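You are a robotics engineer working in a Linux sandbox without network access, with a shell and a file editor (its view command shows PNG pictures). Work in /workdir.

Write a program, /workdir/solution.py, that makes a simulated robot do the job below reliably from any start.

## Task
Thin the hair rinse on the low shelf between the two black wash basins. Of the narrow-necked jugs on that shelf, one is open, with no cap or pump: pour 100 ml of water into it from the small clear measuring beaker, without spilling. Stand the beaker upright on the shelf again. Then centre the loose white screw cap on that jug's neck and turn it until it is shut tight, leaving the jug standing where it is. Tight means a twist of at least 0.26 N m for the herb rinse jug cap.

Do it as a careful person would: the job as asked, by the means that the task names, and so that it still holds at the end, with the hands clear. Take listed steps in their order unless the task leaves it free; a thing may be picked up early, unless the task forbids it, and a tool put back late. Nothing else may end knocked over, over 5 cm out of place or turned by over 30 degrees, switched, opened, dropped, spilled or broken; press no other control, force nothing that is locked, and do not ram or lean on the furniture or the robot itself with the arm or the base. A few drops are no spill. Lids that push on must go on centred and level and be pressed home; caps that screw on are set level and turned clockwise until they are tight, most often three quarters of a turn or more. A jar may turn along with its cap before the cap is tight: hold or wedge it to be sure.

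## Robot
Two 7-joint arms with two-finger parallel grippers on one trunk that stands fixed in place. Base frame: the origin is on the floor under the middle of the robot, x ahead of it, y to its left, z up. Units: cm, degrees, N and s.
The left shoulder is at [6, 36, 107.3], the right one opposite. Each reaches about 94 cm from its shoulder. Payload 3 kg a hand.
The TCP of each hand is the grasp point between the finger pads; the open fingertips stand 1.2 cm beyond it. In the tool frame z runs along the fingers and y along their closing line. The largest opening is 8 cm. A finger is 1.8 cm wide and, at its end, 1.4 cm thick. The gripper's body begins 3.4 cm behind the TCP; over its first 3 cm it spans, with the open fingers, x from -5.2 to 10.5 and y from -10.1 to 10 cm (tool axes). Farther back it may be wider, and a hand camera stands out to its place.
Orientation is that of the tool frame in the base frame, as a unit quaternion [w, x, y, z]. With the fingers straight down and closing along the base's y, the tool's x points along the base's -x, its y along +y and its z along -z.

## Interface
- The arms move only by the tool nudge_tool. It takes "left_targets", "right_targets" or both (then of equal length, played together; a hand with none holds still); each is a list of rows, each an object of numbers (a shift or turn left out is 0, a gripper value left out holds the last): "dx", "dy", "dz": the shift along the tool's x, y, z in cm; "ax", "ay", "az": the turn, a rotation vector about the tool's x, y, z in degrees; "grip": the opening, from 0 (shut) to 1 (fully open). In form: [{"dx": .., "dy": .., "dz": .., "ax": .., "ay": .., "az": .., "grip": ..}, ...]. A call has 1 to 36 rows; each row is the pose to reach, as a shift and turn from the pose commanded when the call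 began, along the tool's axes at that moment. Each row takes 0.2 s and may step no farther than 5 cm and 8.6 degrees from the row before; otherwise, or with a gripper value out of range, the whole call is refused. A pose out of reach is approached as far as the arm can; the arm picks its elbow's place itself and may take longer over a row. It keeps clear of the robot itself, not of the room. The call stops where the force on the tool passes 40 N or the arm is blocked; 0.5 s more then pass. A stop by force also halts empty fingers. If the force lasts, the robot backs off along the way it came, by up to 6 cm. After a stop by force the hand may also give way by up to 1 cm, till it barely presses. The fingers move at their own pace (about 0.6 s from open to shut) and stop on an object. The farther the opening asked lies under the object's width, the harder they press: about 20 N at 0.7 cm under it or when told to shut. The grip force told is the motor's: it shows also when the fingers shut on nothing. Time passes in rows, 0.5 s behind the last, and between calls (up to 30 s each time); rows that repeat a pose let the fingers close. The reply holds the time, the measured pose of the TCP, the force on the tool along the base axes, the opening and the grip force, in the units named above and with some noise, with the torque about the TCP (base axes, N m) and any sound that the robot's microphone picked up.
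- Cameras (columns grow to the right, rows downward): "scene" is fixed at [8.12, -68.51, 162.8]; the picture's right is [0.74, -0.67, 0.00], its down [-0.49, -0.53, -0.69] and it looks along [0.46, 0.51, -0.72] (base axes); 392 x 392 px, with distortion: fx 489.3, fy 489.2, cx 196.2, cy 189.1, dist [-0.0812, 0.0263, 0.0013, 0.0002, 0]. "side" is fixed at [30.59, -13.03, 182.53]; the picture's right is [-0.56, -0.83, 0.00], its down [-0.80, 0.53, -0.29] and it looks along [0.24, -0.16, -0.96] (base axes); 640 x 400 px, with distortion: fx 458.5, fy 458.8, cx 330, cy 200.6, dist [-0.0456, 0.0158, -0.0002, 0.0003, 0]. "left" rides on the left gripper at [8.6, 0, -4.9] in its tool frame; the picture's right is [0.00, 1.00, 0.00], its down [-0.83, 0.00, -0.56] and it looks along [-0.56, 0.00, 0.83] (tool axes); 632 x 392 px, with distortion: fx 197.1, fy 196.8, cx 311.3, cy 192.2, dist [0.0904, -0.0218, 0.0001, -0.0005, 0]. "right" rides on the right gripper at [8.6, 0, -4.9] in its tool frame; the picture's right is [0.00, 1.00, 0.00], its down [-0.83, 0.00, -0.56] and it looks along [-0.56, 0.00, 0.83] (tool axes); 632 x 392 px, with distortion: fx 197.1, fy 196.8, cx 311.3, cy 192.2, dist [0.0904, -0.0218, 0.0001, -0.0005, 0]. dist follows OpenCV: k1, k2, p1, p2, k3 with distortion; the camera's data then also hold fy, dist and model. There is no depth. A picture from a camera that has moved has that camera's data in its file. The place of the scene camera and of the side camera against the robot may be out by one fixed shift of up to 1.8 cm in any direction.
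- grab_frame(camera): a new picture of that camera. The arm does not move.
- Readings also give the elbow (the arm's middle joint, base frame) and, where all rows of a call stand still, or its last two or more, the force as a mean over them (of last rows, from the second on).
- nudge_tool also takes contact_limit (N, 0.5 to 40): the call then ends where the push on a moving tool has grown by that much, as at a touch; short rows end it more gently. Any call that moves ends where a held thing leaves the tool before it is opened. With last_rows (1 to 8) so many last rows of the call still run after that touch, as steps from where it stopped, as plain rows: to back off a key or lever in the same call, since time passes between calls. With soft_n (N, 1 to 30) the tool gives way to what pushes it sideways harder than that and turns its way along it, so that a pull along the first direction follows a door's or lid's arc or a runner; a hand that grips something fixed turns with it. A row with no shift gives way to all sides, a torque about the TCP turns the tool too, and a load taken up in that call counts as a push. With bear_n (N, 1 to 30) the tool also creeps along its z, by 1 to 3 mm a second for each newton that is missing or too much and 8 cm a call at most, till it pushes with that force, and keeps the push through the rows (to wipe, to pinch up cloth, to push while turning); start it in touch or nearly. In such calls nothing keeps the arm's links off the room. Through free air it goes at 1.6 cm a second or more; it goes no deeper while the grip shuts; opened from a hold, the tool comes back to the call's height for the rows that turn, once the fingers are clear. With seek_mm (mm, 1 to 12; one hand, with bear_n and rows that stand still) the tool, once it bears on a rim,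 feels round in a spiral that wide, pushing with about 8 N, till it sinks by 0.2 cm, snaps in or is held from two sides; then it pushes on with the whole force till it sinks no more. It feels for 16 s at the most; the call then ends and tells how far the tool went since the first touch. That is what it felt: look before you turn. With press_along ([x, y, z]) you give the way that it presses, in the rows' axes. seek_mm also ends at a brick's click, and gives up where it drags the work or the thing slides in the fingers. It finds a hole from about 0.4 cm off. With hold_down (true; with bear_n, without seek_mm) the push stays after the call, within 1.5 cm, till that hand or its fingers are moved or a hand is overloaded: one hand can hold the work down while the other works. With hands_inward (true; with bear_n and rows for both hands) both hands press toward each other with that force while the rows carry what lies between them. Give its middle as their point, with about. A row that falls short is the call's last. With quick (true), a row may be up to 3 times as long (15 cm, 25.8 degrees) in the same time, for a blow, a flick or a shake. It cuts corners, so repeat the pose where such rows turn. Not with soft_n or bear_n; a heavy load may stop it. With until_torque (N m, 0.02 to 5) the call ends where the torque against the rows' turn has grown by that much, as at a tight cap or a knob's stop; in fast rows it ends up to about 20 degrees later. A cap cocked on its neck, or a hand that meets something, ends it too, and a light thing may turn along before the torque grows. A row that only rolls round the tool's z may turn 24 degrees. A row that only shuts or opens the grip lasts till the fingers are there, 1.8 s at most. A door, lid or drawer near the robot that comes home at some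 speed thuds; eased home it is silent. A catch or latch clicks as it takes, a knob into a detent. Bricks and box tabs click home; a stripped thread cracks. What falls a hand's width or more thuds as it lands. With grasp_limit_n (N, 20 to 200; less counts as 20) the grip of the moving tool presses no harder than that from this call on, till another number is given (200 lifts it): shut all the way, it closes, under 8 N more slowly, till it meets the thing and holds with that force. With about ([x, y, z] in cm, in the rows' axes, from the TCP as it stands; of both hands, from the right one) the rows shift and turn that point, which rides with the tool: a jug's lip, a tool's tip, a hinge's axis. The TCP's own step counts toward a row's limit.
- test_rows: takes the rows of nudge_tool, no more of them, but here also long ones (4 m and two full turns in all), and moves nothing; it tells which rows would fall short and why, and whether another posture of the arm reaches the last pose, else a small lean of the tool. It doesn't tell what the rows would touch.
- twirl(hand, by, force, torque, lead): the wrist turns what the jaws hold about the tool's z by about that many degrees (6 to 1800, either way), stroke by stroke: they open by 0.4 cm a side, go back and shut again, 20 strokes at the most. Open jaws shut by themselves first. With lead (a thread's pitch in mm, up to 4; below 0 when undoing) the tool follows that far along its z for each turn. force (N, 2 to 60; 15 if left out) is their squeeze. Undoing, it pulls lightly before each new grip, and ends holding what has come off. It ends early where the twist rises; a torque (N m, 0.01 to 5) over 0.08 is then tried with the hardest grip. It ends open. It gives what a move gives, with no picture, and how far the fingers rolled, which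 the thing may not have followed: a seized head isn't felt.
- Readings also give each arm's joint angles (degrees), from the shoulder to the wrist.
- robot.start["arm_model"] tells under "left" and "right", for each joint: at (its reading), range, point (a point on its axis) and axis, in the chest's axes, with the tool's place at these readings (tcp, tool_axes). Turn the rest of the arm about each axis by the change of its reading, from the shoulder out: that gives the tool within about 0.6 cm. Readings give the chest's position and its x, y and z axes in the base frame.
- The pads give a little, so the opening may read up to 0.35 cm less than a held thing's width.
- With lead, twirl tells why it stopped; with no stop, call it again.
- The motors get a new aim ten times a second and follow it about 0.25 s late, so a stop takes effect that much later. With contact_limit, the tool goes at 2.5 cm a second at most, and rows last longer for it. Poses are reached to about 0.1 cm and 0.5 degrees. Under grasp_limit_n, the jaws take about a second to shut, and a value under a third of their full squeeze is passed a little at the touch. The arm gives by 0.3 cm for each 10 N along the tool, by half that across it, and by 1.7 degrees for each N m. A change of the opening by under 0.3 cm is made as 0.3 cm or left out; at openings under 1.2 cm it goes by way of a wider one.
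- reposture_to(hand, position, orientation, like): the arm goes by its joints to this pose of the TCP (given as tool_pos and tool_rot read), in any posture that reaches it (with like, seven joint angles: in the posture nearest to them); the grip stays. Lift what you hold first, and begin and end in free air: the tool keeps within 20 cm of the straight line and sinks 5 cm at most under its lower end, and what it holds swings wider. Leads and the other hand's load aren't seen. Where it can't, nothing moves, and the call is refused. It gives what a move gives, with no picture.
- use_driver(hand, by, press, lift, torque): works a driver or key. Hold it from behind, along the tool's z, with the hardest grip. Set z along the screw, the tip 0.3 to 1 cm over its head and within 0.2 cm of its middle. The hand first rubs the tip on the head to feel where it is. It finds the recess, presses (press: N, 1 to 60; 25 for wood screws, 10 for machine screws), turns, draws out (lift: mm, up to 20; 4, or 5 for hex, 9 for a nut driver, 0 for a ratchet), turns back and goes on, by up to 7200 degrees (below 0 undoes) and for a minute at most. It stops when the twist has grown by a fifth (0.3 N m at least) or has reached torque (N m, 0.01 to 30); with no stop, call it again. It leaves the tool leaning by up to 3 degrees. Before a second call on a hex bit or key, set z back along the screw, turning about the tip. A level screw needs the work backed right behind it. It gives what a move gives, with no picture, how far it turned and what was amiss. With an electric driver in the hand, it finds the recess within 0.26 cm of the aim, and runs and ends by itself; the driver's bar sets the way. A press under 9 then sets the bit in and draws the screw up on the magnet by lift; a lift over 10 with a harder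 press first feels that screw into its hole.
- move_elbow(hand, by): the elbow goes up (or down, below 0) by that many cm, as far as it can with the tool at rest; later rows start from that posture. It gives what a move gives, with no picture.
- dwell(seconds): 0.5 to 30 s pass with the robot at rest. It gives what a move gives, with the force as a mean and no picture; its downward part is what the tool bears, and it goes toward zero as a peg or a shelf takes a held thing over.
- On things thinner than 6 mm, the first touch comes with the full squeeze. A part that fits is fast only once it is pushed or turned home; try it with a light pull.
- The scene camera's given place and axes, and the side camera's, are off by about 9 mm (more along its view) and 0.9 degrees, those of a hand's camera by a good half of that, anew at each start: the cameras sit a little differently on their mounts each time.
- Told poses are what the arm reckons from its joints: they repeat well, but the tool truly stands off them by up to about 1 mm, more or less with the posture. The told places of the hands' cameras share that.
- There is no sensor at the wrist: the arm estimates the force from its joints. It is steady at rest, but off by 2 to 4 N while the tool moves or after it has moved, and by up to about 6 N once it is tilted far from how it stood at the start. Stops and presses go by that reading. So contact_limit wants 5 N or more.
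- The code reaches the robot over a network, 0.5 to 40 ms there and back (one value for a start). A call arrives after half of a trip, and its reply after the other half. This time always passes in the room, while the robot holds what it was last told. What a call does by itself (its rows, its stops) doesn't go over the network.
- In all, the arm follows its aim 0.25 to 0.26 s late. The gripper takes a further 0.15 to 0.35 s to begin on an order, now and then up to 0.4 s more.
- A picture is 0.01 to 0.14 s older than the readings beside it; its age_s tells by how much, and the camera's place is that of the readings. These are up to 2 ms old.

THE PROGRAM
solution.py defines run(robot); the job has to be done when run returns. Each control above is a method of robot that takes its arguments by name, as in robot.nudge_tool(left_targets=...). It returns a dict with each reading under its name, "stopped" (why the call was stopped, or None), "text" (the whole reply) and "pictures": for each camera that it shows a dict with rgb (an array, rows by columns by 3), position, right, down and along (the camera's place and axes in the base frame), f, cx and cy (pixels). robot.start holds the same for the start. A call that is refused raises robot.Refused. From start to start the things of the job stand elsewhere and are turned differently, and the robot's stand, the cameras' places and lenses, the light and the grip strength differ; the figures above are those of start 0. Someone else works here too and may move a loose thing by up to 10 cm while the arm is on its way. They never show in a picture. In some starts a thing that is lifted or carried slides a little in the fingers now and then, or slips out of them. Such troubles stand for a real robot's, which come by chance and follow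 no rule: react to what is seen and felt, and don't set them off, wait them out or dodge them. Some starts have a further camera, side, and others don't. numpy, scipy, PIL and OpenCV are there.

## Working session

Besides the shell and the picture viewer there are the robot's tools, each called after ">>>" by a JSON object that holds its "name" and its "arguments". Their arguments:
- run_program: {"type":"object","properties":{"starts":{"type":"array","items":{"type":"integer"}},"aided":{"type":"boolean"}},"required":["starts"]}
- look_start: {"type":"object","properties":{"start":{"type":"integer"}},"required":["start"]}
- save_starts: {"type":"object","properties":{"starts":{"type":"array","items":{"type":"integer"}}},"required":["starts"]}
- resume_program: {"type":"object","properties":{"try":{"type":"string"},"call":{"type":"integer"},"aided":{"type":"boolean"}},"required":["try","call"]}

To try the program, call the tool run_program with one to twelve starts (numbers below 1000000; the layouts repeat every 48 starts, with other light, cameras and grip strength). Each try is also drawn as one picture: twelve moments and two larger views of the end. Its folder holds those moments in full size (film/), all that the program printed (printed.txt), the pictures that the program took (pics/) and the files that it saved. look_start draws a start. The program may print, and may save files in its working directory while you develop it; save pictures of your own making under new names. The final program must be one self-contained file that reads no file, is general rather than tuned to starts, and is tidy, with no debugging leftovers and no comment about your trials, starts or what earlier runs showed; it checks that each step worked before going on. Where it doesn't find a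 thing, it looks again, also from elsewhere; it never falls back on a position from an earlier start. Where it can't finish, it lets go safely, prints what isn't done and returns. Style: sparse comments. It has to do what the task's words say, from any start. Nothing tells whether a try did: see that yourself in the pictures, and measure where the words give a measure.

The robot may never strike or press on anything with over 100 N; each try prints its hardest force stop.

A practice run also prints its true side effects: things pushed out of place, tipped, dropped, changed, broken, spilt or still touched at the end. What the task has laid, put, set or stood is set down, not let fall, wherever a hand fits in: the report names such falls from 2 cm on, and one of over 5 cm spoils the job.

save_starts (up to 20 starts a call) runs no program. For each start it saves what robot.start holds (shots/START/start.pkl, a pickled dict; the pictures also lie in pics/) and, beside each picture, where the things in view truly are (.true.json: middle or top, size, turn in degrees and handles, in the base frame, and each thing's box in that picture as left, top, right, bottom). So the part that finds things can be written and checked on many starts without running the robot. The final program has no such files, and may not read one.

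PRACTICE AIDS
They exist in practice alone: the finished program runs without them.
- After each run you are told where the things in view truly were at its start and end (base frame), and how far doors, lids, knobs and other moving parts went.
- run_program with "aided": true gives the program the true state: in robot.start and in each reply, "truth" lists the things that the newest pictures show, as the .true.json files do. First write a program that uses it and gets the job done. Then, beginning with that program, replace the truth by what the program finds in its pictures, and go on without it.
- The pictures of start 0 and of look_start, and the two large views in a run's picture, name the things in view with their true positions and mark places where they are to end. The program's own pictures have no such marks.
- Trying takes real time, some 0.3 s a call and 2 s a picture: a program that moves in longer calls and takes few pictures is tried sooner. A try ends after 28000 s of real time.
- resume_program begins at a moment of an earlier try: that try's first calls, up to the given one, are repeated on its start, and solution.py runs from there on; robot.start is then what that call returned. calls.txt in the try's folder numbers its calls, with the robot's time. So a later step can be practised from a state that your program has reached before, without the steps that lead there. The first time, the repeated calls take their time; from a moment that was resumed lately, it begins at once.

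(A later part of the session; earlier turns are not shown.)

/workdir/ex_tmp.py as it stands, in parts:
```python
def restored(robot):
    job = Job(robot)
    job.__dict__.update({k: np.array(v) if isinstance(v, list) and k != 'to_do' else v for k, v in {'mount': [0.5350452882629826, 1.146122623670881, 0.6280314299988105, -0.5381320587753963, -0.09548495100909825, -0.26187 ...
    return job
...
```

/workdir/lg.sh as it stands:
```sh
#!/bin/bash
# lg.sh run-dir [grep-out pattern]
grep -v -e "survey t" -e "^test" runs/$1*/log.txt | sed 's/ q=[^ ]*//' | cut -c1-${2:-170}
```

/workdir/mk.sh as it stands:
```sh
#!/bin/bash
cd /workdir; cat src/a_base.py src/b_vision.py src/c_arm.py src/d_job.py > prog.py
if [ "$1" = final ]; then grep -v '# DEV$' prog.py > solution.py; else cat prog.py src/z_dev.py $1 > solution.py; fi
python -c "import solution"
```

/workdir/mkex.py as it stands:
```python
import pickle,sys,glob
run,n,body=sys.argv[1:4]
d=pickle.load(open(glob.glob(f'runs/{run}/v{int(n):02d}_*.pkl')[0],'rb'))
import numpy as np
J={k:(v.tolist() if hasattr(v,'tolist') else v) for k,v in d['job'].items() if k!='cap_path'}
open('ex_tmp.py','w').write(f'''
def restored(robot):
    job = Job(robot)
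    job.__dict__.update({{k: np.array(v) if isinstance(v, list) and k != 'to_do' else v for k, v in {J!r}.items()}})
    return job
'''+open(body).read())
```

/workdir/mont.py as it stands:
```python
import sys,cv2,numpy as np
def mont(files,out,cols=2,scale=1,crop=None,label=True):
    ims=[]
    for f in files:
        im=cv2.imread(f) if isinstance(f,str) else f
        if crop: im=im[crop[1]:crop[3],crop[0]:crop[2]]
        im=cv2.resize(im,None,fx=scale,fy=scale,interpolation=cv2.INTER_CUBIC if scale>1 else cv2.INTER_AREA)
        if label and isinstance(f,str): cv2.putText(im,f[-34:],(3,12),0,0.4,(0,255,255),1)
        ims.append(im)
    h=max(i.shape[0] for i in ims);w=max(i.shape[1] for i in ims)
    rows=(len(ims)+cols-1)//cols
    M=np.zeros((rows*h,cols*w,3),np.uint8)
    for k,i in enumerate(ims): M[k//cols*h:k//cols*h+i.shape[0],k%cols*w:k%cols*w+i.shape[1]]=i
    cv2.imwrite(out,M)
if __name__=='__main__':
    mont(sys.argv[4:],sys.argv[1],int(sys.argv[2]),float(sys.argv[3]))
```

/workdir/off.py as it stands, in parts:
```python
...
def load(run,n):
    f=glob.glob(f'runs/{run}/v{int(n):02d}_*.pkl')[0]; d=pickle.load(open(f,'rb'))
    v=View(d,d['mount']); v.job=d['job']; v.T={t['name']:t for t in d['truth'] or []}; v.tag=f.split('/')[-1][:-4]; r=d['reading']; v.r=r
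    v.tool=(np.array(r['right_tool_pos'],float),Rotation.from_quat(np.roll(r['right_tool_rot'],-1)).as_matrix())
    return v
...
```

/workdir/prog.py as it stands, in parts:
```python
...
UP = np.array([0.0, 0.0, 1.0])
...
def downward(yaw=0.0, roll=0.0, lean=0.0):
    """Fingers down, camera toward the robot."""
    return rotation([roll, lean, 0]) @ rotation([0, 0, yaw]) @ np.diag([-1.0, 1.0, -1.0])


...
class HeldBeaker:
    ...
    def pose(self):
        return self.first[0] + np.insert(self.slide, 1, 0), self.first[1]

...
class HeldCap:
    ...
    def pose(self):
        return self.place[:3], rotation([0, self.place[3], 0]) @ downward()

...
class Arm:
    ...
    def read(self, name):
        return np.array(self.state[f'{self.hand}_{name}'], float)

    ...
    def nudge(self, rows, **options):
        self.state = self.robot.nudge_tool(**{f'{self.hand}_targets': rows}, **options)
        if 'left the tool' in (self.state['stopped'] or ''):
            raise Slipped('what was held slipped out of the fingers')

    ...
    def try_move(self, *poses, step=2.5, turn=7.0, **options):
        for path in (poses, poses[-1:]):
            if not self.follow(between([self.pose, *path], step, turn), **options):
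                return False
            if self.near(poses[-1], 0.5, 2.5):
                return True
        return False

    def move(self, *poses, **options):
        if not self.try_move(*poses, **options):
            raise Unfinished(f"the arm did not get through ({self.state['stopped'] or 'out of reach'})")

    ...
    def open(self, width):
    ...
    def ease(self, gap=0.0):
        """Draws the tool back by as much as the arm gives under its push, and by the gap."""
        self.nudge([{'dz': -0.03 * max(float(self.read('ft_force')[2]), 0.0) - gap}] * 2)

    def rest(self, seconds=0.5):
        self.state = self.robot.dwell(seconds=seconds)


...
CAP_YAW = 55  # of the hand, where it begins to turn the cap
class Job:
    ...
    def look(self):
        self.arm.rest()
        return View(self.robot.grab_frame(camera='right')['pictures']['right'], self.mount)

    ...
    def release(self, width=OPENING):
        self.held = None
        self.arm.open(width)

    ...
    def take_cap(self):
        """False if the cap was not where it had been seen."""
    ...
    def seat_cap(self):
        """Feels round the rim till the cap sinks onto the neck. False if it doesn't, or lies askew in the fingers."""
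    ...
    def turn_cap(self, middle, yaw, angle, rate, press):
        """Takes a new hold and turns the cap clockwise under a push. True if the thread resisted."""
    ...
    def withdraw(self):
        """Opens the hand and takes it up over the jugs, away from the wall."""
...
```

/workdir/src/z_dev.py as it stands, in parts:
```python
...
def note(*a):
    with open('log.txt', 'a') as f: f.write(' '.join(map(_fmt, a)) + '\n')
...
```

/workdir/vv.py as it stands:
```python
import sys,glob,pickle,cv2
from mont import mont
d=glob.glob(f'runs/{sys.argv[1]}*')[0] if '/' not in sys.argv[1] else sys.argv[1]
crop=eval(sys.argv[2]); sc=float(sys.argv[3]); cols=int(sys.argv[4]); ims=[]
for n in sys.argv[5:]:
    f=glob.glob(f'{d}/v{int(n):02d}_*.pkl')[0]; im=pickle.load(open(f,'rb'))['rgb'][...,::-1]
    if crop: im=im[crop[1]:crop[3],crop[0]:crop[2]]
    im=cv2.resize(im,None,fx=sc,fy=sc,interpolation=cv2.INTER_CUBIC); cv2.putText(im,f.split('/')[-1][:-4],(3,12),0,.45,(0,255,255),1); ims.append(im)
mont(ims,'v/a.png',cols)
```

```bash
cd /workdir && ./lg.sh 034 170 | grep -v MOVE | sed 's/B\[[^ ]* //' | tail -50; tail -9 runs/034_start78/nudges.txt | cut -c1-260
```

```text
cycle 0 0.00 4.12 [72.45,-30.92,91.77] [0.19,-0.12,0.60] 
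  [0 run t=231.6 w=5.82 g=0.1 J[72.4,-30.8,78.9]/-94/0 C[72.2,-30.3,92.3]/-151/27
cycle 1 0.10 4.12 [72.51,-30.94,92.15] [-0.13,0.62,0.30] 
  [1 run t=244.6 w=5.8 g=0.1 J[72.2,-30.6,78.9]/-91/0 C[72.3,-30.6,92.0]/-48/0
cycle 2 0.00 4.06 [72.53,-30.88,91.78] [-0.67,0.74,0.10] 
  [2 run t=257.4 w=5.77 g=0.0 J[72.5,-30.4,78.9]/-95/0 C[72.6,-30.4,91.9]/-152/0
cycle 3 0.00 4.14 [72.51,-30.72,92.18] [0.48,-0.64,-0.60] 
  [3 run t=270.2 w=5.85 g=0.0 J[72.2,-30.3,78.9]/-92/0 C[72.3,-30.2,92.0]/-60/0
cycle 4 -0.10 4.14 [72.49,-30.81,92.05] [0.11,0.66,-0.09] 
  [4 run t=283.4 w=5.85 g=0.1 J[72.5,-30.1,78.9]/-95/0 C[72.6,-30.1,91.9]/-155/0
cycle 5 -0.10 4.12 [72.38,-30.71,92.31] [-1.17,0.82,0.02] 
  [5 run t=296.9 w=5.8 g=0.1 J[72.2,-30.0,78.9]/-92/0 C[72.3,-29.9,92.0]/-63/0
cycle 6 0.30 4.12 [72.35,-30.67,92.41] [-1.45,0.11,-0.01] 
  [6 run t=310.6 w=5.82 g=0.0 J[72.2,-30.1,78.9]/-91/0 C[72.3,-30.0,91.9]/-139/0
cycle 7 0.30 4.06 [72.42,-30.74,92.52] [-0.41,1.47,1.62] 
  [7 run t=324.0 w=5.77 g=1.0 J[71.9,-29.9,78.9]/-87/0 C[72.0,-29.9,92.0]/-48/0
cycle 8 0.10 4.06 [72.37,-30.64,92.18] [1.33,0.89,0.72] 
  [8 run t=337.2 w=5.74 g=0.0 J[72.5,-30.6,79.2]/-93/4 C[72.6,-31.6,92.2]/-126/4
cycle 9 0.10 4.06 [72.48,-30.87,92.13] [0.65,2.40,-4.43] STUCK
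  [9 run t=349.7 w=5.74 g=0.1 J[73.2,-30.6,79.1]/-102/2 C[73.5,-31.1,92.2]/-70/2
cycle 10 0.00 4.03 [72.24,-30.74,92.15] [-0.20,1.43,-1.57] 
  [10 run t=363.0 w=5.85 g=0.0 J[72.4,-30.5,78.9]/-95/0 C[72.5,-30.4,91.9]/-165/0
cycle 11 0.00 4.06 [72.38,-30.76,92.21] [-1.42,1.85,-0.87] 
  [11 run t=377.1 w=5.74 g=0.0 J[72.2,-31.0,79.1]/-91/3 C[72.5,-31.5,92.2]/-74/3
cycle 12 -0.10 4.06 [72.39,-30.94,91.20] [0.45,-0.25,-0.20] 
  [12 run t=389.9 w=5.77 g=0.0 J[72.2,-30.2,78.9]/-94/0 C[72.3,-30.1,91.9]/-143/0
cycle 13 -0.10 4.12 [72.48,-30.53,92.14] [-2.72,1.31,1.00] 
  [13 run t=402.7 w=5.8 g=0.0 J[72.1,-30.1,78.9]/-92/0 C[72.2,-30.0,92.0]/-49/0
cycle 14 0.30 4.09 [72.44,-30.77,92.32] [-1.49,2.20,0.42] 
  [14 run t=415.6 w=5.8 g=1.2 J[72.4,-29.8,78.9]/-97/0 C[72.5,-29.7,91.9]/-140/0
cycle 15 0.30 4.09 [72.32,-30.63,92.67] [-0.79,0.58,0.70] 
  [15 run t=428.5 w=5.8 g=1.2 J[72.2,-29.6,78.9]/-93/0 C[72.3,-29.6,92.2]/-21/3
cycle 16 0.10 3.98 [72.47,-31.03,92.27] [-1.31,3.63,0.03] STUCK
  [16 run t=441.1 w=5.8 g=1.4 J[72.1,-29.5,78.9]/-93/1 C[72.0,-29.4,92.0]/-77/1
cycle 17 0.10 3.92 [72.42,-31.01,92.52] [-1.25,0.78,-0.50] 
  [17 run t=453.3 w=5.85 g=1.1 J[72.2,-29.6,79.0]/-92/1 C[72.3,-30.0,92.4]/57/6
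cycle 18 0.00 4.09 [72.35,-31.05,92.41] [2.12,-0.01,-0.70] 
  [18 run t=466.4 w=5.77 g=0.2 J[72.7,-30.2,79.2]/-92/4 C[73.4,-30.8,92.5]/6/4
458.6 run<<module> n=6 grip=None p=[72.38, -31.03, 92.22] w=4.09 g=41.5 F=[-3.0, 2.5, 4.9] M=[0.22, 0.04, 0.05] []
462.1 run<<module> n=15 grip=None p=[72.41, -30.98, 92.39] w=4.09 g=41.4 F=[0.4, 3.4, 5.1] M=[0.2, 0.23, -0.02] []
463.1 ease<run n=2 grip=None p=[72.4, -31.08, 92.42] w=4.09 g=41.2 F=[-0.7, 1.8, 4.9] M=[0.3, 0.09, -0.05] []
465.4 open<release n=3 grip=0.725 p=[72.35, -31.05, 92.41] w=5.77 g=0.0 F=[-1.5, 1.5, 0.7] M=[0.18, 0.12, 0.01] []
467.4 follow<_dev_follow n=2 grip=None p=[72.53, -30.86, 92.28] w=5.77 g=0.0 F=[-1.1, 2.1, 4.8] M=[0.3, -0.09, 0.11] []
468.1 follow<_dev_follow n=1 grip=None p=[72.33, -30.94, 92.25] w=5.77 g=0.0 F=[-1.2, 4.3, 8.3] M=[0.23, -0.11, 0.08] []
470.1 shut<grasp n=3 grip=0.0 p=[72.36, -31.14, 91.92] w=3.58 g=41.3 F=[3.5, 0.1, 4.4] M=[0.15, 0.23, 0.14] []
471.8 run<<module> n=6 grip=None p=[72.41, -31.15, 91.91] w=3.58 g=40.9 F=[3.4, -0.4, 5.1] M=[0.17, 0.2, 0.13] []
473.4 run<<module> n=15 grip=None p=[72.37, -31.06, 91.73] w=0.0 g=30.2 F=[1.6, -1.4, 0.1] M=[0.14, 0.02, 0.07] ['stopped in row 6 (right hand): the held thing left the tool; the commanded pose is now the measured one']
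```

```bash
cd /workdir && python vv.py 034_start78 "(190,150,440,392)" 2 3 0 2 8 9 11 18; head -9 runs/034_start78/nudges.txt | cut -c1-200
```

```text
220.2 open<release n=3 grip=0.725 p=[72.46, -30.98, 93.62] w=5.82 g=0.1 F=[-0.2, 0.5, 0.7] M=[0.19, 0.16, 0.07] []
220.9 follow<_dev_follow n=1 grip=None p=[72.38, -30.95, 92.03] w=5.82 g=0.0 F=[0.6, -1.0, 1.0] M=[0.38, 0.12, -0.06] []
221.6 follow<_dev_follow n=1 grip=None p=[72.51, -30.87, 92.0] w=5.82 g=0.0 F=[1.2, 0.4, -1.0] M=[0.21, 0.17, -0.04] []
223.1 shut<grasp n=3 grip=0.0 p=[72.49, -30.84, 92.0] w=4.12 g=42.1 F=[0.9, 1.2, -0.6] M=[0.15, 0.13, -0.04] []
224.8 run<<module> n=6 grip=None p=[72.5, -30.85, 91.93] w=4.12 g=41.9 F=[-1.6, -0.2, 4.4] M=[0.2, 0.09, -0.04] []
228.4 run<<module> n=15 grip=None p=[72.48, -30.84, 91.95] w=4.12 g=41.8 F=[-1.3, 0.5, 3.4] M=[0.15, 0.12, 0.15] []
229.3 ease<run n=2 grip=None p=[72.48, -30.84, 91.95] w=4.12 g=42.0 F=[-0.2, 1.3, 2.3] M=[0.12, 0.13, 0.14] []
230.6 open<release n=3 grip=0.725 p=[72.45, -30.92, 91.77] w=5.82 g=0.0 F=[-0.2, 0.1, -0.6] M=[0.11, 0.15, 0.19] []
232.4 follow<_dev_follow n=1 grip=None p=[72.43, -31.04, 92.06] w=5.82 g=0.2 F=[0.4, 1.6, -0.1] M=[-0.02, 0.22, 0.11] []
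```

View /workdir/v/a.png

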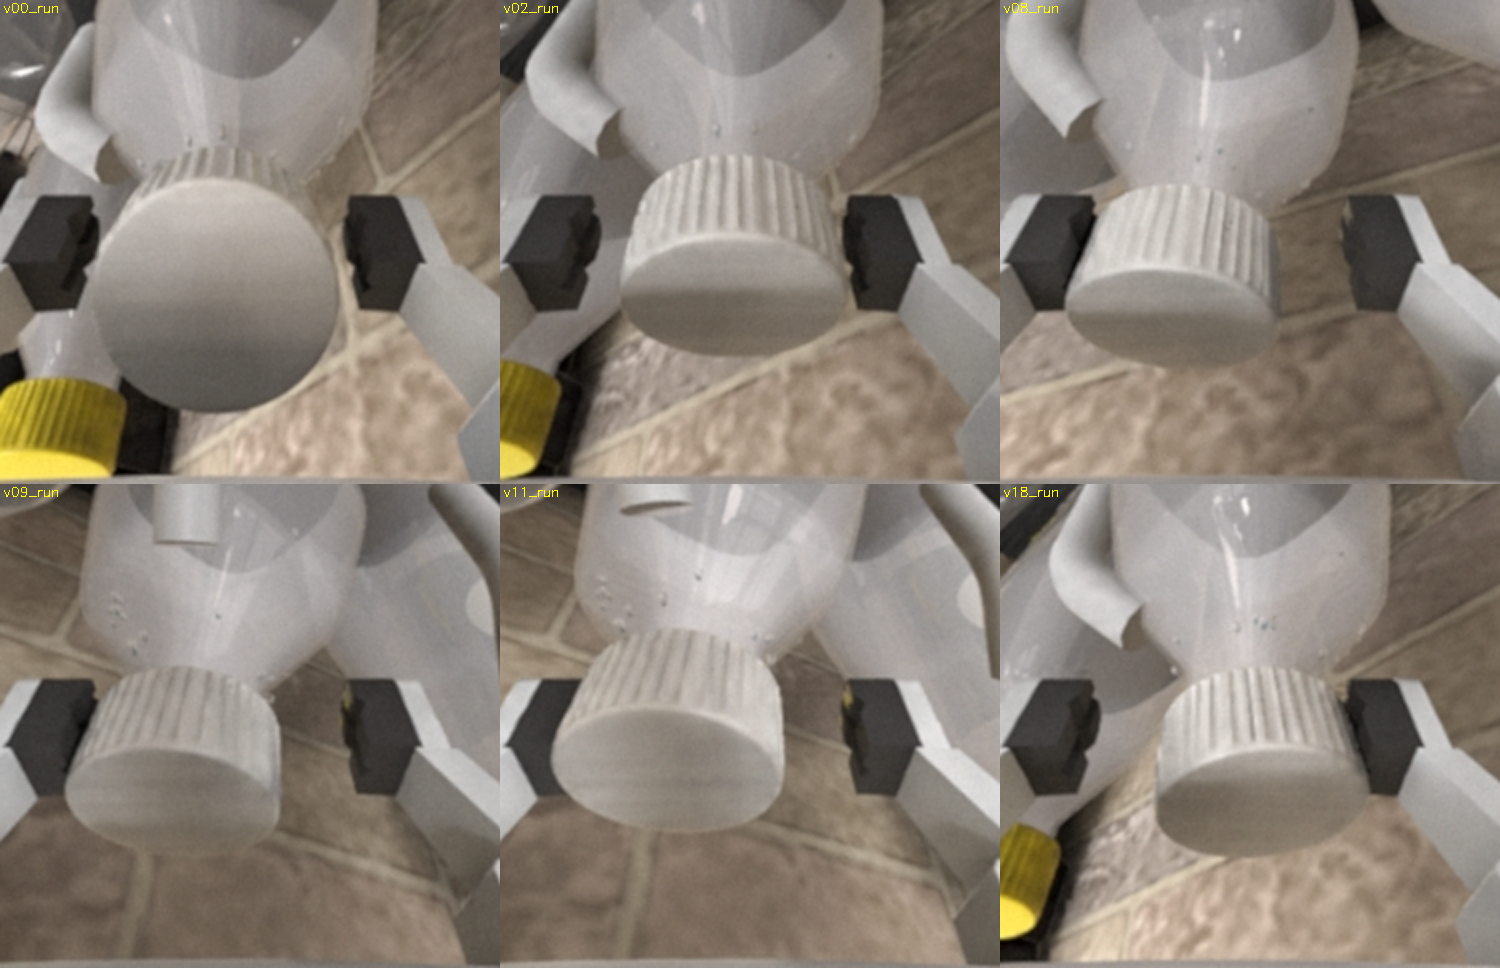

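```bash
cd /workdir && for r in 019 020 021 023; do python summ.py $r | cut -d' ' -f1,2 | tr '\n' ' '; done; echo; cat > ex17.py <<'EOF'
def truth(job):
    r = job.robot.grab_frame(camera='right'); T = {t['name']: t for t in r['truth']}
    c, j = T['herb rinse jug cap'], T['herb rinse jug']
    return np.array(c['centre']), c['yaw'], j['yaw'], j.get('tilt'), ((np.array(c['centre']) - job.arm.pose[0]) @ job.arm.pose[1])[1]
def run(robot):
    job = restored(robot); arm = job.arm
    rnd = np.random.default_rng(1)
    job.take_cap(); job.seat_cap()
    z = job.neck[2]
    job.turn_cap(job.neck + 0.1 * UP, CAP_YAW, 115, 8, 5)
    job.release(5.8)
    c, cy, jy, tilt, off = truth(job); rel0 = cy - jy
    for k in range(96):
        limit = (200, 28, 20)[k % 3]
        middle = np.r_[c[:2] + rnd.normal(size=2) * 0.08, z + rnd.uniform(-0.15, 0.15)]
        rel = (cy - jy - rel0 + 180) % 360 - 180
        angle = rnd.uniform(15, 35) * (1 if rel > -40 else -1)
        arm.move((middle, downward(rnd.uniform(-15, 15))), turn=8.0)
        arm.nudge([{'grip': 0.0}] * 3, grasp_limit_n=limit)
        arm.nudge([{}] * 3 + [{'az': a} for a in np.linspace(0, angle, 6)[1:].tolist()], bear_n=5)
        w, g = arm.read('width'), arm.read('grasp_force')
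        job.release(5.8)
        F = arm.read('ft_force') @ arm.pose[1]
        c, cy, jy, tilt, off = truth(job)
        stuck = abs(off) > 0.5
        note('cycle', k, limit, w, g, middle[2] - c[2], F, off, tilt, 'STUCK' if stuck else '')
        if stuck:
            p, R = arm.pose
            for dz in (0.6, 1.2, 2.0):
                arm.move((p + dz * UP, R), step=0.2)
                c, cy, jy, tilt, off = truth(job)
                note('   lifted', dz, arm.read('ft_force') @ R, c, off, tilt)
                if abs(off) < 0.5 and not tilt: break
            arm.rest(1.5)
            c, cy, jy, tilt, off = truth(job)
    job.withdraw()
EOF
python mkex.py 023_start78 30 ex17.py && ./mk.sh ex_tmp.py
```

```text
019_start15 g38 020_start0 g20 020_start2 g33 020_start3 g21 020_start5 g37 020_start7 g31 020_start8 g39 020_start9 g32 020_start11 g28 020_start12 g44 020_start13 g34 021_start14 g44 021_start16 g41 021_start17 g42 021_start18 g31 021_start19 g26 021_start20 g26 021_start21 g20 021_start22 g31 021_start23 g24 021_start25 g36 023_start74 g42 023_start75 g23 023_start76 g41 023_start77 g40 023_start78 g43 023_start79 g22 023_start80 g40 023_start81 g44 023_start82 g33 023_start83 g44 
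```

>>> {"name": "resume_program", "arguments": {"try": "023_start78", "call": 108, "aided": true}}

```text
start 78: the program crashed; ended at 420 s after 197 calls; force stops 2, the hardest at 46 N; side effects: none; picture: runs/035_start78/film.png
truly, at the start (base frame, cm): measuring beaker middle [56.8, -14.1, 70.5], turned 12.0 degrees; herb rinse jug middle [72.4, -30.8, 78.9], turned -94.0 degrees; shampoo shelf top [68.0, -27.0, 65.5], turned -90.0 degrees; shampoo pump middle [75.2, -6.2, 100.0], slid to -0.0 (shut 0.0, open 1.8); yellow scrub sponge middle [80.5, -27.8, 124.8]; left bowl tap knob middle [72.5, 12.2, 93.0], turned to 0.0 degrees (shut 0.0, open 90.0); detangler jug cap middle [72.5, -18.8, 91.7], turned -98.0 degrees; blue shampoo jug cap middle [72.5, -42.4, 91.7], turned -94.0 degrees
truly, at the end (base frame, cm): measuring beaker middle [58.0, -12.7, 70.5], turned 24.0 degrees; herb rinse jug middle [72.5, -30.3, 78.9], turned -94.0 degrees; shampoo shelf top [68.0, -27.0, 65.5], turned -90.0 degrees; herb rinse jug cap middle [72.6, -30.2, 91.8], turned 162.0 degrees; detangler jug cap middle [72.5, -18.6, 91.7], turned -99.0 degrees; blue shampoo jug cap middle [72.5, -42.4, 91.7], turned -94.0 degrees; detangler jug middle [72.4, -18.6, 78.9], turned -99.0 degrees; blue shampoo jug middle [72.4, -42.5, 78.9], turned -94.0 degrees; shampoo pump middle [75.2, -6.2, 100.0], slid to -0.0 (shut 0.0, open 1.8); frosted mixing jar middle [58.8, -46.5, 76.5], turned -90.0 degrees; shampoo pump jug middle [76.8, -5.0, 81.1], turned -52.0 degrees; yellow scrub sponge middle [80.5, -27.8, 124.8]; drain hair strainer middle [57.3, -3.7, 67.2], turned -90.0 degrees; left bowl tap knob middle [72.5, 12.2, 93.0], turned to 0.0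 degrees (shut 0.0, open 90.0)
truly, parts that move: shampoo pump slides from 0 (shut) to 18 (open) mm: -0 at the start, -0 to -0 on the way, -0 at the end; left bowl tap knob turns from 0 (shut) to 90 (open) degrees: 0 at the start, 0 to 0 on the way, 0 at the end
Traceback (most recent call last):
  File "solution.py", line 1026, in run
    arm.move((middle, downward(rnd.uniform(-15, 15))), turn=8.0)
    ~~~~~~~~^^^^^^^^^^^^^^^^^^^^^^^^^^^^^^^^^^^^^^^^^^^^^^^^^^^^
  File "solution.py", line 405, in move
    raise Unfinished(f"the arm did not get through ({self.state['stopped'] or 'out of reach'})")
<run_path>.Unfinished: the arm did not get through (stopped in row 1 (right hand): the force on the tool passed its limit at 46 N (the readings are from after the stop); the commanded pose is now the measured one)
```

```bash
cd /workdir && ./lg.sh 035 170 | grep -v MOVE | sed 's/B\[[^ ]* //' | tail -50; tail -9 runs/035_start78/nudges.txt | cut -c1-260
```

```text
cap plan 1.36 [0, 0.7]
  [1 take_cap t=145.1 w=8.01 g=0.0 J[72.4,-30.8,78.9]/-94/0 C[58.0,-29.0,66.4]/-90/0
cap [58.15,-29.15,66.95] 0.76
touch [0.01,0.01,0.12] [0.80,0.40,1.00]
eased [0.00,0.00,0.32] [-0.30,0.10,-0.10]
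  [2 take_cap t=153.6 w=4.12 g=41.9 J[72.4,-30.8,78.9]/-94/0 C[58.0,-28.3,66.5]/-90/0
  [3 seat_cap t=164.0 w=4.06 g=39.1 J[72.4,-30.8,78.9]/-94/0 C[69.6,-36.5,100.4]/-168/0
held cap [0.06,0.04,-0.07,0.41] 0.96
neck check [-0.04,-0.04,0.00,-2.41] 0.71
  [4 seat_cap t=171.4 w=4.06 g=39.4 J[72.4,-30.8,78.9]/-94/0 C[72.5,-30.8,93.7]/-23/0
held cap [0.21,0.00,-0.14,1.04] 1.07
seat [0.07,0.01,0.76]
  [5 seat_cap t=176.7 w=4.06 g=38.8 J[72.5,-30.8,78.9]/-94/0 C[72.6,-30.8,92.0]/-23/0
stroke 115 5 [-0.04,-0.06,-0.06] [-0.12,-0.06,114.49] 0.18 0.20 [-1.50,-1.90,4.50] None
  [6 turn_cap t=188.2 w=4.06 g=41.1 J[72.5,-30.8,78.9]/-94/0 C[72.6,-30.8,91.9]/-138/0
cycle 0 200 4.09 41.80 0.01 [-0.89,-0.30,0.20] 0.50 0 STUCK
   lifted 0.60 [-0.15,0.13,-0.10] [72.50,-30.70,91.90] 0.66 0
   lifted 1.20 [0.42,0.03,1.00] [72.50,-30.70,91.90] 0.40 0
cycle 1 28 4.12 24.20 0.08 [-0.10,0.35,-0.40] 0.08 0 
cycle 2 20 4.12 19.90 0.16 [-0.20,0.40,-0.30] 0.14 0 
cycle 3 200 4.12 41.80 0.08 [-1.01,0.40,0.09] -0.03 0 
cycle 4 28 4.17 24.90 0.11 [-0.12,-0.43,-0.50] 0.02 0 
cycle 5 20 4.09 21.00 0.05 [-0.36,0.53,0.20] -0.02 0 
cycle 6 200 4.14 42.10 0.25 [0.90,0.22,-1.10] -0.12 0 
cycle 7 28 4.12 25.00 0.12 [0.11,-0.59,1.50] 0.00 0 
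cycle 8 20 4.12 20.60 0.24 [0.36,0.34,0.20] 0.11 0 
cycle 9 200 4.14 41.70 0.19 [0.57,0.64,-0.50] 0.14 0 
cycle 10 28 4.12 24.00 0.12 [-0.00,0.79,-1.09] 0.04 0 
cycle 11 20 4.14 20.70 0.22 [0.47,0.76,-0.10] 0.09 0 
cycle 12 200 4.09 42.00 0.26 [0.41,-0.04,-0.60] -0.05 0 
cycle 13 28 4.12 25.50 0.15 [0.99,1.70,0.39] 0.09 0 
cycle 14 20 4.17 16.90 0.33 [-0.23,1.37,-0.00] -0.03 0 
cycle 15 200 4.09 41.50 0.24 [-0.95,-0.75,1.20] 0.13 0 
cycle 16 28 4.17 24.90 0.19 [0.61,0.00,-1.40] -0.23 0 
cycle 17 20 4.17 20.90 0.01 [0.30,0.72,-0.60] 0.02 0 
cycle 18 200 4.12 42.00 0.08 [-0.94,0.60,-0.60] -0.01 0 
cycle 19 28 4.12 24.90 0.25 [0.14,1.20,-1.40] 0.10 0 
cycle 20 20 4.12 16.70 0.12 [-1.66,-2.97,-2.60] 0.93 2 STUCK
   lifted 0.60 [0.29,2.46,-2.10] [71.90,-29.40,91.90] 1.00 0
   lifted 1.20 [-2.27,1.55,1.81] [71.90,-29.70,91.90] 0.94 1
   lifted 2.00 [-0.27,2.04,0.40] [72.00,-29.50,91.90] 0.98 0
cycle 21 200 4.09 41.70 0.12 [-0.18,0.98,-0.71] 0.11 0 
cycle 22 28 4.09 24.60 0.04 [-0.51,0.37,0.10] 0.07 0 
cycle 23 20 4.17 17.10 0.19 [-0.31,1.09,-0.10] 0.07 0 
cycle 24 200 4.12 41.30 0.18 [-0.06,0.73,-0.10] -0.32 1 
cycle 25 28 4.14 25.20 0.12 [-0.32,0.26,0.40] 0.15 0 
cycle 26 20 4.09 20.80 0.15 [0.20,0.55,-0.50] -0.72 2 STUCK
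   lifted 0.60 [-0.51,-2.87,-1.18] [72.50,-30.10,91.90] -0.72 0
   lifted 1.20 [-1.30,-3.63,1.22] [72.30,-29.90,92.00] -0.74 1
   lifted 2.00 [-1.18,-1.08,1.51] [72.60,-30.20,91.90] -1.13 0
406.2 run<<module> n=3 grip=0.0 p=[71.88, -29.34, 91.92] w=4.09 g=20.8 F=[2.8, -2.3, 1.1] M=[0.1, 0.24, 0.07] ['stops so far: 1, the hardest at 40 N']
408.3 run<<module> n=8 grip=None p=[71.93, -29.3, 91.94] w=4.09 g=20.8 F=[1.1, -4.2, 4.9] M=[0.25, 0.43, 0.01] ['stops so far: 1, the hardest at 40 N']
410.7 open<release n=3 grip=0.725 p=[71.92, -29.36, 91.99] w=5.74 g=0.1 F=[-0.5, 0.3, 0.5] M=[0.22, 0.31, -0.02] ['stops so far: 1, the hardest at 40 N']
411.8 follow<_dev_follow n=3 grip=None p=[71.77, -29.17, 91.99] w=5.77 g=0.1 F=[-1.4, 0.3, -7.2] M=[0.31, 0.34, -0.02] ['stops so far: 1, the hardest at 40 N']
413.1 follow<_dev_follow n=4 grip=None p=[72.08, -29.5, 92.96] w=5.8 g=1.0 F=[2.2, -1.9, 1.2] M=[0.07, 0.24, 0.0] ['stops so far: 1, the hardest at 40 N']
414.1 follow<_dev_follow n=2 grip=None p=[71.86, -29.3, 93.03] w=5.8 g=0.6 F=[3.3, -2.0, -1.2] M=[0.22, 0.36, -0.01] ['stops so far: 1, the hardest at 40 N']
415.6 follow<_dev_follow n=5 grip=None p=[71.95, -29.26, 94.03] w=5.77 g=0.0 F=[1.6, -0.1, -1.5] M=[0.08, 0.3, -0.06] ['stops so far: 1, the hardest at 40 N']
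419.2 follow<_dev_follow n=5 grip=None p=[72.94, -29.98, 93.88] w=5.74 g=0.1 F=[-2.5, 3.6, 30.1] M=[-0.74, 0.27, 0.14] ['stops so far: 1, the hardest at 40 N']
420.1 follow<_dev_follow n=1 grip=None p=[72.96, -30.17, 93.59] w=5.77 g=0.1 F=[0.4, -0.9, 1.8] M=[0.19, 0.15, 0.12] ['stops so far: 2, the hardest at 46 N', 'stopped in row 1 (right hand): the force on the tool passed its limit at 46 N (the readings are from 
```

```bash
cd /workdir && python - <<'EOF'
import glob,pickle,numpy as np,re
from scipy.spatial.transform import Rotation as Ro
for d in sorted(glob.glob('runs/02[0-9]_*')+glob.glob('runs/03[23]_*')+glob.glob('runs/019*')):
    out=[]
    for f in sorted(glob.glob(d+'/v*_*cap.pkl')):
        try: p=pickle.load(open(f,'rb'))
        except Exception: continue
        T={t['name']:t for t in p.get('truth') or []}; r=p['reading']
        if 'herb rinse jug cap' not in T or r['right_width']>5: continue
        R=Ro.from_quat(np.roll(r['right_tool_rot'],-1)).as_matrix(); yaw=np.degrees(np.arctan2(-R[0,1],R[1,1]))
        out.append(f"{f.split('_')[-2][:2]}:{(T['herb rinse jug cap']['yaw']-yaw+90+11.25)%22.5-11.25:.0f}/{r['right_width']:.2f}")
        g=r['right_grasp_force']
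    if out: print(d[5:],f'g{g:.0f}',' '.join(out[:4]+out[4:][-4:]))
EOF
```

```text
019_start15 g38 ta:7/4.11 se:7/4.11 se:7/4.11 se:7/4.11 tu:7/4.13 tu:5/4.10 tu:-10/4.06
020_start0 g20 ta:0/4.16 se:-10/4.08 se:-10/4.08 se:-10/4.08 tu:-11/4.11 tu:10/4.15 tu:-2/4.16
020_start11 g27 ta:-0/4.14 se:-0/4.14 se:-0/4.14 se:-0/4.14 tu:0/4.16 tu:-3/4.07 tu:6/4.10
020_start12 g44 ta:-0/4.12 se:11/4.07 se:11/4.07 se:10/4.07 tu:11/4.08 tu:8/4.12 tu:7/4.07
020_start13 g33 ta:8/4.12 se:8/4.12 se:9/4.12 se:9/4.12 tu:8/4.13 tu:6/4.11 tu:-10/4.07
020_start2 g33 ta:0/4.13 se:-8/4.08 se:-10/4.08 se:-10/4.08 tu:11/4.08 tu:8/4.13 tu:10/4.08
020_start3 g20 ta:-0/4.17 se:-0/4.17 se:-0/4.17 se:0/4.17 tu:0/4.17 tu:-2/4.11 tu:-11/4.08
020_start5 g36 ta:-0/4.14 se:0/4.14 se:0/4.14 se:-0/4.14 tu:0/4.16 tu:-2/4.07 tu:5/4.09
020_start7 g30 ta:-0/4.14 se:10/4.08 se:11/4.07 se:10/4.07 tu:11/4.10 tu:9/4.14 tu:-4/4.14
020_start8 g39 ta:1/4.13 se:-10/4.07 se:-11/4.06 se:-10/4.06 tu:11/4.09 tu:9/4.13 tu:10/4.07
020_start9 g32 ta:0/4.18 se:1/4.18 se:1/4.18 se:-0/4.14 tu:0/4.14 tu:-3/4.10 tu:9/4.07
021_start14 g44 ta:0/4.12 se:0/4.12 se:-0/4.12 se:-0/4.12 tu:1/4.12 tu:-2/4.06 tu:0/4.12
021_start16 g41 ta:0/4.12 se:1/4.12 se:0/4.12 se:-0/4.12 tu:-0/4.14 tu:-2/4.08 tu:0/4.12
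021_start17 g41 ta:0/4.15 se:1/4.15 se:0/4.15 se:1/4.15 tu:1/4.15 tu:-2/4.09 tu:4/4.09
021_start18 g30 ta:0/4.13 se:1/4.13 se:-7/4.09 se:-6/4.09 tu:-6/4.13 tu:-8/4.13 tu:0/4.17
021_start19 g25 ta:-0/4.15 se:-0/4.15 se:-0/4.15 se:0/4.15 tu:0/4.15 tu:-2/4.09 tu:-11/4.09
021_start20 g26 ta:-0/4.15 se:-0/4.15 se:0/4.15 se:-0/4.15 tu:-2/4.08 tu:8/4.08 tu:1/4.09 tu:5/4.10
021_start21 g20 ta:-0/4.16 se:-0/4.16 se:0/4.16 se:-0/4.16 tu:1/4.16 tu:-2/4.10 tu:5/4.13 tu:2/4.10
021_start22 g31 ta:0/4.13 se:-10/4.08 se:-9/4.08 se:-9/4.08 tu:-9/4.10 tu:-11/4.13 tu:-8/4.10
021_start23 g22 ta:-0/4.15 se:-0/4.15 se:-0/4.15 se:0/4.15 tu:-0/4.15 tu:-3/4.09 tu:9/4.08
021_start25 g34 ta:0/4.13 se:1/4.13 se:0/4.13 se:1/4.13 tu:2/4.13 tu:-1/4.09 tu:10/4.06
025_start78 g41 ta:0/4.12 se:1/4.12 se:-0/4.12 se:0/4.12 tu:0/4.12 tu:-2/4.06 tu:8/4.09
027_start78 g42 ta:0/4.12 se:-10/4.06 se:-11/4.06 se:-10/4.06 tu:-11/4.06 tu:-10/4.06 tu:-10/4.06 tu:-2/4.14
028_start78 g42 tu:11/4.09 tu:9/4.12 tu:10/4.06
032_start78 g41 ta:0/4.12 se:11/4.06 se:10/4.06 se:11/4.06 tu:9/4.14 tu:-8/4.09 tu:-1/4.12 tu:7/4.09
033_start78 g42 ta:-0/4.12 se:-11/4.06 se:-11/4.06 se:-11/4.06 se:10/4.06 tu:-11/4.09 tu:9/4.14 tu:-11/4.09
```

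```bash
cd /workdir && cat > ex18.py <<'EOF'
def truth(job):
    job.arm.rest(1.0)
    r = job.robot.grab_frame(camera='right'); T = {t['name']: t for t in r['truth']}
    c, j = T['herb rinse jug cap'], T['herb rinse jug']
    return np.array(c['centre']), c['yaw'], j['yaw'], j.get('tilt'), ((np.array(c['centre']) - job.arm.pose[0]) @ job.arm.pose[1])[1]
def run(robot):
    job = restored(robot); arm = job.arm
    rnd = np.random.default_rng(2)
    job.take_cap(); job.seat_cap()
    z = job.neck[2]
    job.turn_cap(job.neck + 0.1 * UP, CAP_YAW, 115, 8, 5)
    job.release(5.8)
    c, cy, jy, tilt, off = truth(job); rel0 = cy - jy; c0 = c.copy()
    P = 360 / 14
    for k in range(70):
        limit = (200, 200, 24)[k % 3]
        middle = np.r_[(c0[:2] + c[:2]) / 2 + rnd.normal(size=2) * 0.06, z + rnd.uniform(-0.15, 0.15)]
        rel = (cy - jy - rel0 + 180) % 360 - 180
        angle = rnd.uniform(35, 55) * (1 if rel > -40 else -1)
        phase = P / 2 + rnd.uniform(-4, 4)
        yaw = (cy + 90 - phase) % P + (0 if angle > 0 else -2 * P)
        for _ in range(2): arm.move((middle, downward(yaw)), turn=8.0)
        arm.nudge([{'grip': 0.0}] * 3, grasp_limit_n=limit)
        arm.nudge([{}] * 6, bear_n=5, hold_down=True)
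        arm.nudge([{'az': a} for a in np.linspace(0, angle, 8)[1:].tolist()], bear_n=5, until_torque=0.9)
        arm.ease()
        w, g = arm.read('width'), arm.read('grasp_force')
        job.release(5.8)
        c, cy, jy, tilt, off = truth(job)
        stuck = abs(off) > 0.55
        note('cycle', k, limit, round(phase - P / 2), round(angle), w, g, arm.pose[0][2] - c[2], arm.read('ft_force') @ arm.pose[1], c - c0, off, tilt, 'STUCK' if stuck else '')
        if stuck:
            job.look()
            p, R = arm.pose
            for name, poses in (('up', [(p + 0.5 * UP, R), (p, R)]), ('down', [(p - 0.8 * UP, R), (p, R)]), ('up1', [(p + 1.2 * UP, R)])):
                for pose in poses:
                    arm.move(pose, step=0.3)
                    note('      at', name, arm.read('ft_force') @ R)
                c, cy, jy, tilt, off = truth(job)
                note('   after', name, c - c0, off, tilt)
                if abs(off) < 0.5: break
    job.withdraw()
EOF
python mkex.py 023_start78 30 ex18.py && ./mk.sh ex_tmp.py
```

```text
(no output)
```

>>> {"name": "resume_program", "arguments": {"try": "023_start78", "call": 108, "aided": true}}

```text
start 78: the program crashed; ended at 312 s after 135 calls; force stops 0; side effects: none; picture: runs/036_start78/film.png
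truly, at the start (base frame, cm): measuring beaker middle [56.8, -14.1, 70.5], turned 12.0 degrees; herb rinse jug middle [72.4, -30.8, 78.9], turned -94.0 degrees; shampoo shelf top [68.0, -27.0, 65.5], turned -90.0 degrees; shampoo pump middle [75.2, -6.2, 100.0], slid to -0.0 (shut 0.0, open 1.8); yellow scrub sponge middle [80.5, -27.8, 124.8]; left bowl tap knob middle [72.5, 12.2, 93.0], turned to 0.0 degrees (shut 0.0, open 90.0); detangler jug cap middle [72.5, -18.8, 91.7], turned -98.0 degrees; blue shampoo jug cap middle [72.5, -42.4, 91.7], turned -94.0 degrees
truly, at the end (base frame, cm): measuring beaker middle [58.0, -12.7, 70.5], turned 24.0 degrees; herb rinse jug middle [72.3, -30.8, 79.0], turned -97.0 degrees; shampoo shelf top [68.0, -27.0, 65.5], turned -90.0 degrees; herb rinse jug cap middle [72.4, -31.0, 91.9], turned 160.0 degrees; detangler jug cap middle [72.5, -18.8, 91.7], turned -98.0 degrees; blue shampoo jug cap middle [72.5, -42.4, 91.7], turned -94.0 degrees; detangler jug middle [72.4, -18.9, 78.9], turned -98.0 degrees; blue shampoo jug middle [72.4, -42.5, 78.9], turned -94.0 degrees; shampoo pump middle [75.2, -6.2, 100.0], slid to -0.0 (shut 0.0, open 1.8); frosted mixing jar middle [58.8, -46.5, 76.5], turned -90.0 degrees; shampoo pump jug middle [76.8, -5.0, 81.1], turned -52.0 degrees; yellow scrub sponge middle [80.5, -27.8, 124.8]; drain hair strainer middle [57.3, -3.7, 67.2], turned -90.0 degrees; left bowl tap knob middle [72.5, 12.2, 93.0], turned to 0.0 degrees (shut 0.0, open 90.0)
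truly, parts that move: shampoo pump slides from 0 (shut) to 18 (open) mm: -0 at the start, -0 to -0 on the way, -0 at the end; left bowl tap knob turns from 0 (shut) to 90 (open) degrees: 0 at the start, 0 to 0 on the way, 0 at the end
Traceback (most recent call last):
  File "solution.py", line 1045, in run
    arm.move(pose, step=0.3)
    ~~~~~~~~^^^^^^^^^^^^^^^^
  File "solution.py", line 405, in move
    raise Unfinished(f"the arm did not get through ({self.state['stopped'] or 'out of reach'})")
<run_path>.Unfinished: the arm did not get through (out of reach)
```

```bash
cd /workdir && ./lg.sh 036 170 | sed 's/B\[[^ ]* //' | tail -22; tail -12 runs/036_start78/nudges.txt | cut -c1-200
```

```text
held cap [0.22,0.03,-0.34,1.18] 1.08
  MOVE seat_cap run [0.91,0.66] ["stopped in row 15 (right hand): the force on the tool changed by as much as was asked; the commanded pose now lies on the row's line, as
seat [-0.00,0.04,0.81]
  [5 seat_cap t=177.4 w=4.12 g=41.9 J[72.4,-30.8,78.9]/-94/0 C[72.5,-30.7,92.0]/-35/0
stroke 115 5 [-0.03,-0.01,-0.04] [0.06,0.18,114.84] 0.14 0.21 [-0.70,-1.50,4.00] None
  [6 turn_cap t=188.9 w=4.14 g=42.3 J[72.4,-30.7,78.9]/-94/0 C[72.5,-30.7,91.9]/-150/0
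cycle 0 200 1 37 4.06 42.00 0.22 [-0.25,1.97,0.80] [0.00,0.10,0.00] 0.14 0 
cycle 1 200 1 40 4.09 41.40 0.03 [-0.04,-0.09,-0.70] [0.00,0.10,-0.10] 0.02 0 
cycle 2 24 -1 -48 4.12 21.00 0.15 [-0.89,-0.42,0.10] [0.00,0.10,0.00] 0.14 0 
cycle 3 200 -3 43 4.09 42.00 0.04 [0.67,-0.28,-1.20] [0.00,0.10,-0.10] 0.03 0 
cycle 4 200 -1 -51 4.06 42.10 0.33 [0.44,0.39,0.90] [0.00,0.10,0.00] 0.14 0 
cycle 5 24 -3 37 4.12 25.00 0.17 [-0.32,-0.95,-1.90] [-0.20,0.30,-0.10] -0.06 0 
cycle 6 200 1 -52 4.09 42.00 0.10 [-1.72,-0.32,-0.59] [-0.20,0.30,0.00] 0.17 0 
cycle 7 200 0 52 4.09 41.80 0.14 [-0.89,0.24,-0.10] [-0.20,0.30,-0.10] -0.04 0 
cycle 8 24 2 -45 4.09 24.80 0.22 [-0.49,0.28,-0.40] [-0.10,0.30,0.00] 0.05 0 
cycle 9 200 -4 37 4.06 41.20 -0.04 [-1.11,3.35,-3.90] [-0.20,-0.40,0.10] -0.62 2 STUCK
  [7 run t=306.3 w=5.74 g=0.1 J[72.2,-30.9,79.0]/-97/2 C[72.3,-31.2,92.0]/160/2
      at up [-0.21,3.41,3.80]
      at up [0.05,1.78,6.40]
   after up [-0.20,-0.40,0.10] -0.64 2
  MOVE move run [0.77,0.51] []
  MOVE move run [0.78,0.83] []
292.0 open<release n=3 grip=0.725 p=[72.43, -30.44, 92.12] w=5.8 g=0.0 F=[0.5, 0.1, 0.3] M=[0.04, 0.1, 0.17] []
294.2 follow<_dev_follow n=1 grip=None p=[72.44, -30.59, 91.97] w=5.8 g=0.1 F=[1.3, 1.4, 1.6] M=[-0.03, 0.23, 0.11] []
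295.0 follow<_dev_follow n=1 grip=None p=[72.57, -30.53, 91.94] w=5.8 g=0.0 F=[0.9, 0.3, 0.3] M=[0.06, 0.12, 0.1] []
297.7 run<<module> n=3 grip=0.0 p=[72.54, -30.55, 91.93] w=4.09 g=41.3 F=[1.9, 0.4, -1.3] M=[0.27, 0.1, 0.15] []
299.4 run<<module> n=6 grip=None p=[72.57, -30.51, 91.91] w=4.09 g=40.9 F=[-1.4, 2.0, 5.1] M=[0.1, 0.12, 0.17] []
301.4 run<<module> n=7 grip=None p=[72.59, -30.59, 91.91] w=4.06 g=40.6 F=[-2.8, 2.0, 4.1] M=[-0.02, 0.22, 0.09] []
302.3 ease<run n=2 grip=None p=[72.57, -30.58, 91.91] w=4.06 g=41.2 F=[0.6, 1.8, 3.7] M=[-0.03, 0.17, 0.09] []
303.8 open<release n=3 grip=0.725 p=[72.67, -30.56, 91.96] w=5.74 g=0.0 F=[1.8, 3.0, 4.1] M=[-0.14, 0.17, 0.06] []
307.3 follow<_dev_follow n=2 grip=None p=[72.51, -30.54, 91.99] w=5.74 g=0.0 F=[1.2, 3.2, -3.8] M=[0.06, 0.08, 0.04] []
308.0 follow<_dev_follow n=1 grip=None p=[72.67, -30.55, 91.96] w=5.77 g=0.1 F=[0.5, 1.7, -6.4] M=[0.23, 0.02, 0.02] []
310.7 follow<_dev_follow n=3 grip=None p=[72.77, -30.51, 91.92] w=5.74 g=0.1 F=[0.6, 3.3, 8.3] M=[-0.23, 0.28, 0.02] []
311.8 follow<_dev_follow n=3 grip=None p=[72.82, -30.39, 91.91] w=5.74 g=0.1 F=[-1.4, 4.6, 19.0] M=[-0.56, 0.25, 0.0] []
```

```bash
cd /workdir && cat > ex19.py <<'EOF'
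def truth(job):
    job.arm.rest(1.0)
    r = job.robot.grab_frame(camera='right'); T = {t['name']: t for t in r['truth']}
    c, j = T['herb rinse jug cap'], T['herb rinse jug']
    return np.array(c['centre']), c['yaw'], j['yaw'], j.get('tilt'), ((np.array(c['centre']) - job.arm.pose[0]) @ job.arm.pose[1])[1]
def run(robot):
    job = restored(robot); arm = job.arm
    rnd = np.random.default_rng(3)
    job.take_cap(); job.seat_cap()
    job.turn_cap(job.neck + 0.3 * UP, CAP_YAW, 115, 8, 5)
    job.release(5.8)
    c, cy, jy, tilt, off = truth(job); rel0 = cy - jy; c0 = c.copy()
    P = 360 / 14
    for k in range(N_CYCLES):
        depth, limit = SETTINGS[k % len(SETTINGS)]
        middle = np.r_[(c0[:2] + c[:2]) / 2 + rnd.normal(size=2) * 0.06, c[2] + 0.9 - depth]
        rel = (cy - jy - rel0 + 180) % 360 - 180
        angle = rnd.uniform(35, 55) * (1 if rel > -40 else -1)
        phase = P / 2 + rnd.uniform(-4, 4)
        yaw = (cy + 90 - phase) % P + (0 if angle > 0 else -2 * P)
        for _ in range(2): arm.try_move((middle, downward(yaw)), turn=8.0)
        arm.nudge([{'grip': 0.0}] * 3, grasp_limit_n=limit)
        arm.nudge([{}] * 6, bear_n=5, hold_down=True)
        arm.nudge([{'az': a} for a in np.linspace(0, angle, 8)[1:].tolist()], bear_n=5, until_torque=0.9)
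        arm.ease()
        w, g, z = arm.read('width'), arm.read('grasp_force'), arm.pose[0][2]
        job.release(5.8)
        c, cy, jy, tilt, off = truth(job)
        stuck = abs(off) > 0.5
        note('cycle', k, depth, limit, round(phase - P / 2), round(angle), w, g, c[2] + 0.9 - z, arm.read('ft_force') @ arm.pose[1], c - c0, off, tilt, 'STUCK' if stuck else '')
        if stuck:
            job.look()
            for name in REMEDIES:
                remedy(job, name, off)
                c, cy, jy, tilt, off = truth(job)
                note('   after', name, c - c0, off, tilt, arm.read('ft_force') @ arm.pose[1])
                if abs(off) < 0.45: break
            else: return
    job.withdraw()
def remedy(job, name, off):
    arm = job.arm
    if name == 'wide':
        arm.open(8.0); return
    arm.nudge([{'grip': 0.0}] * 3, grasp_limit_n=200)
    if name == 'press':
        arm.nudge([{}] * 6, bear_n=20); arm.ease()
    if name == 'lift':
        arm.nudge([{'dz': -0.2}] * 2)
    if name == 'twist':
        arm.nudge([{'az': a} for a in (6, -6, 6, -6, 0)])
    if name == 'rock':
        arm.nudge([{'ay': a} for a in (2, -2, 2, -2, 0)])
    if name == 'quick':
        arm.open(8.0)
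    arm.open(5.8)
REMEDIES = ['again', 'twist', 'lift', 'press', 'rock', 'quick', 'again', 'press', 'press']
N_CYCLES = 72
SETTINGS = [(d, 200) for d in (0.0, 0.3, 0.55, 0.8, 1.05, 1.3)]
EOF
python mkex.py 023_start78 30 ex19.py && ./mk.sh ex_tmp.py
```

```text
(no output)
```

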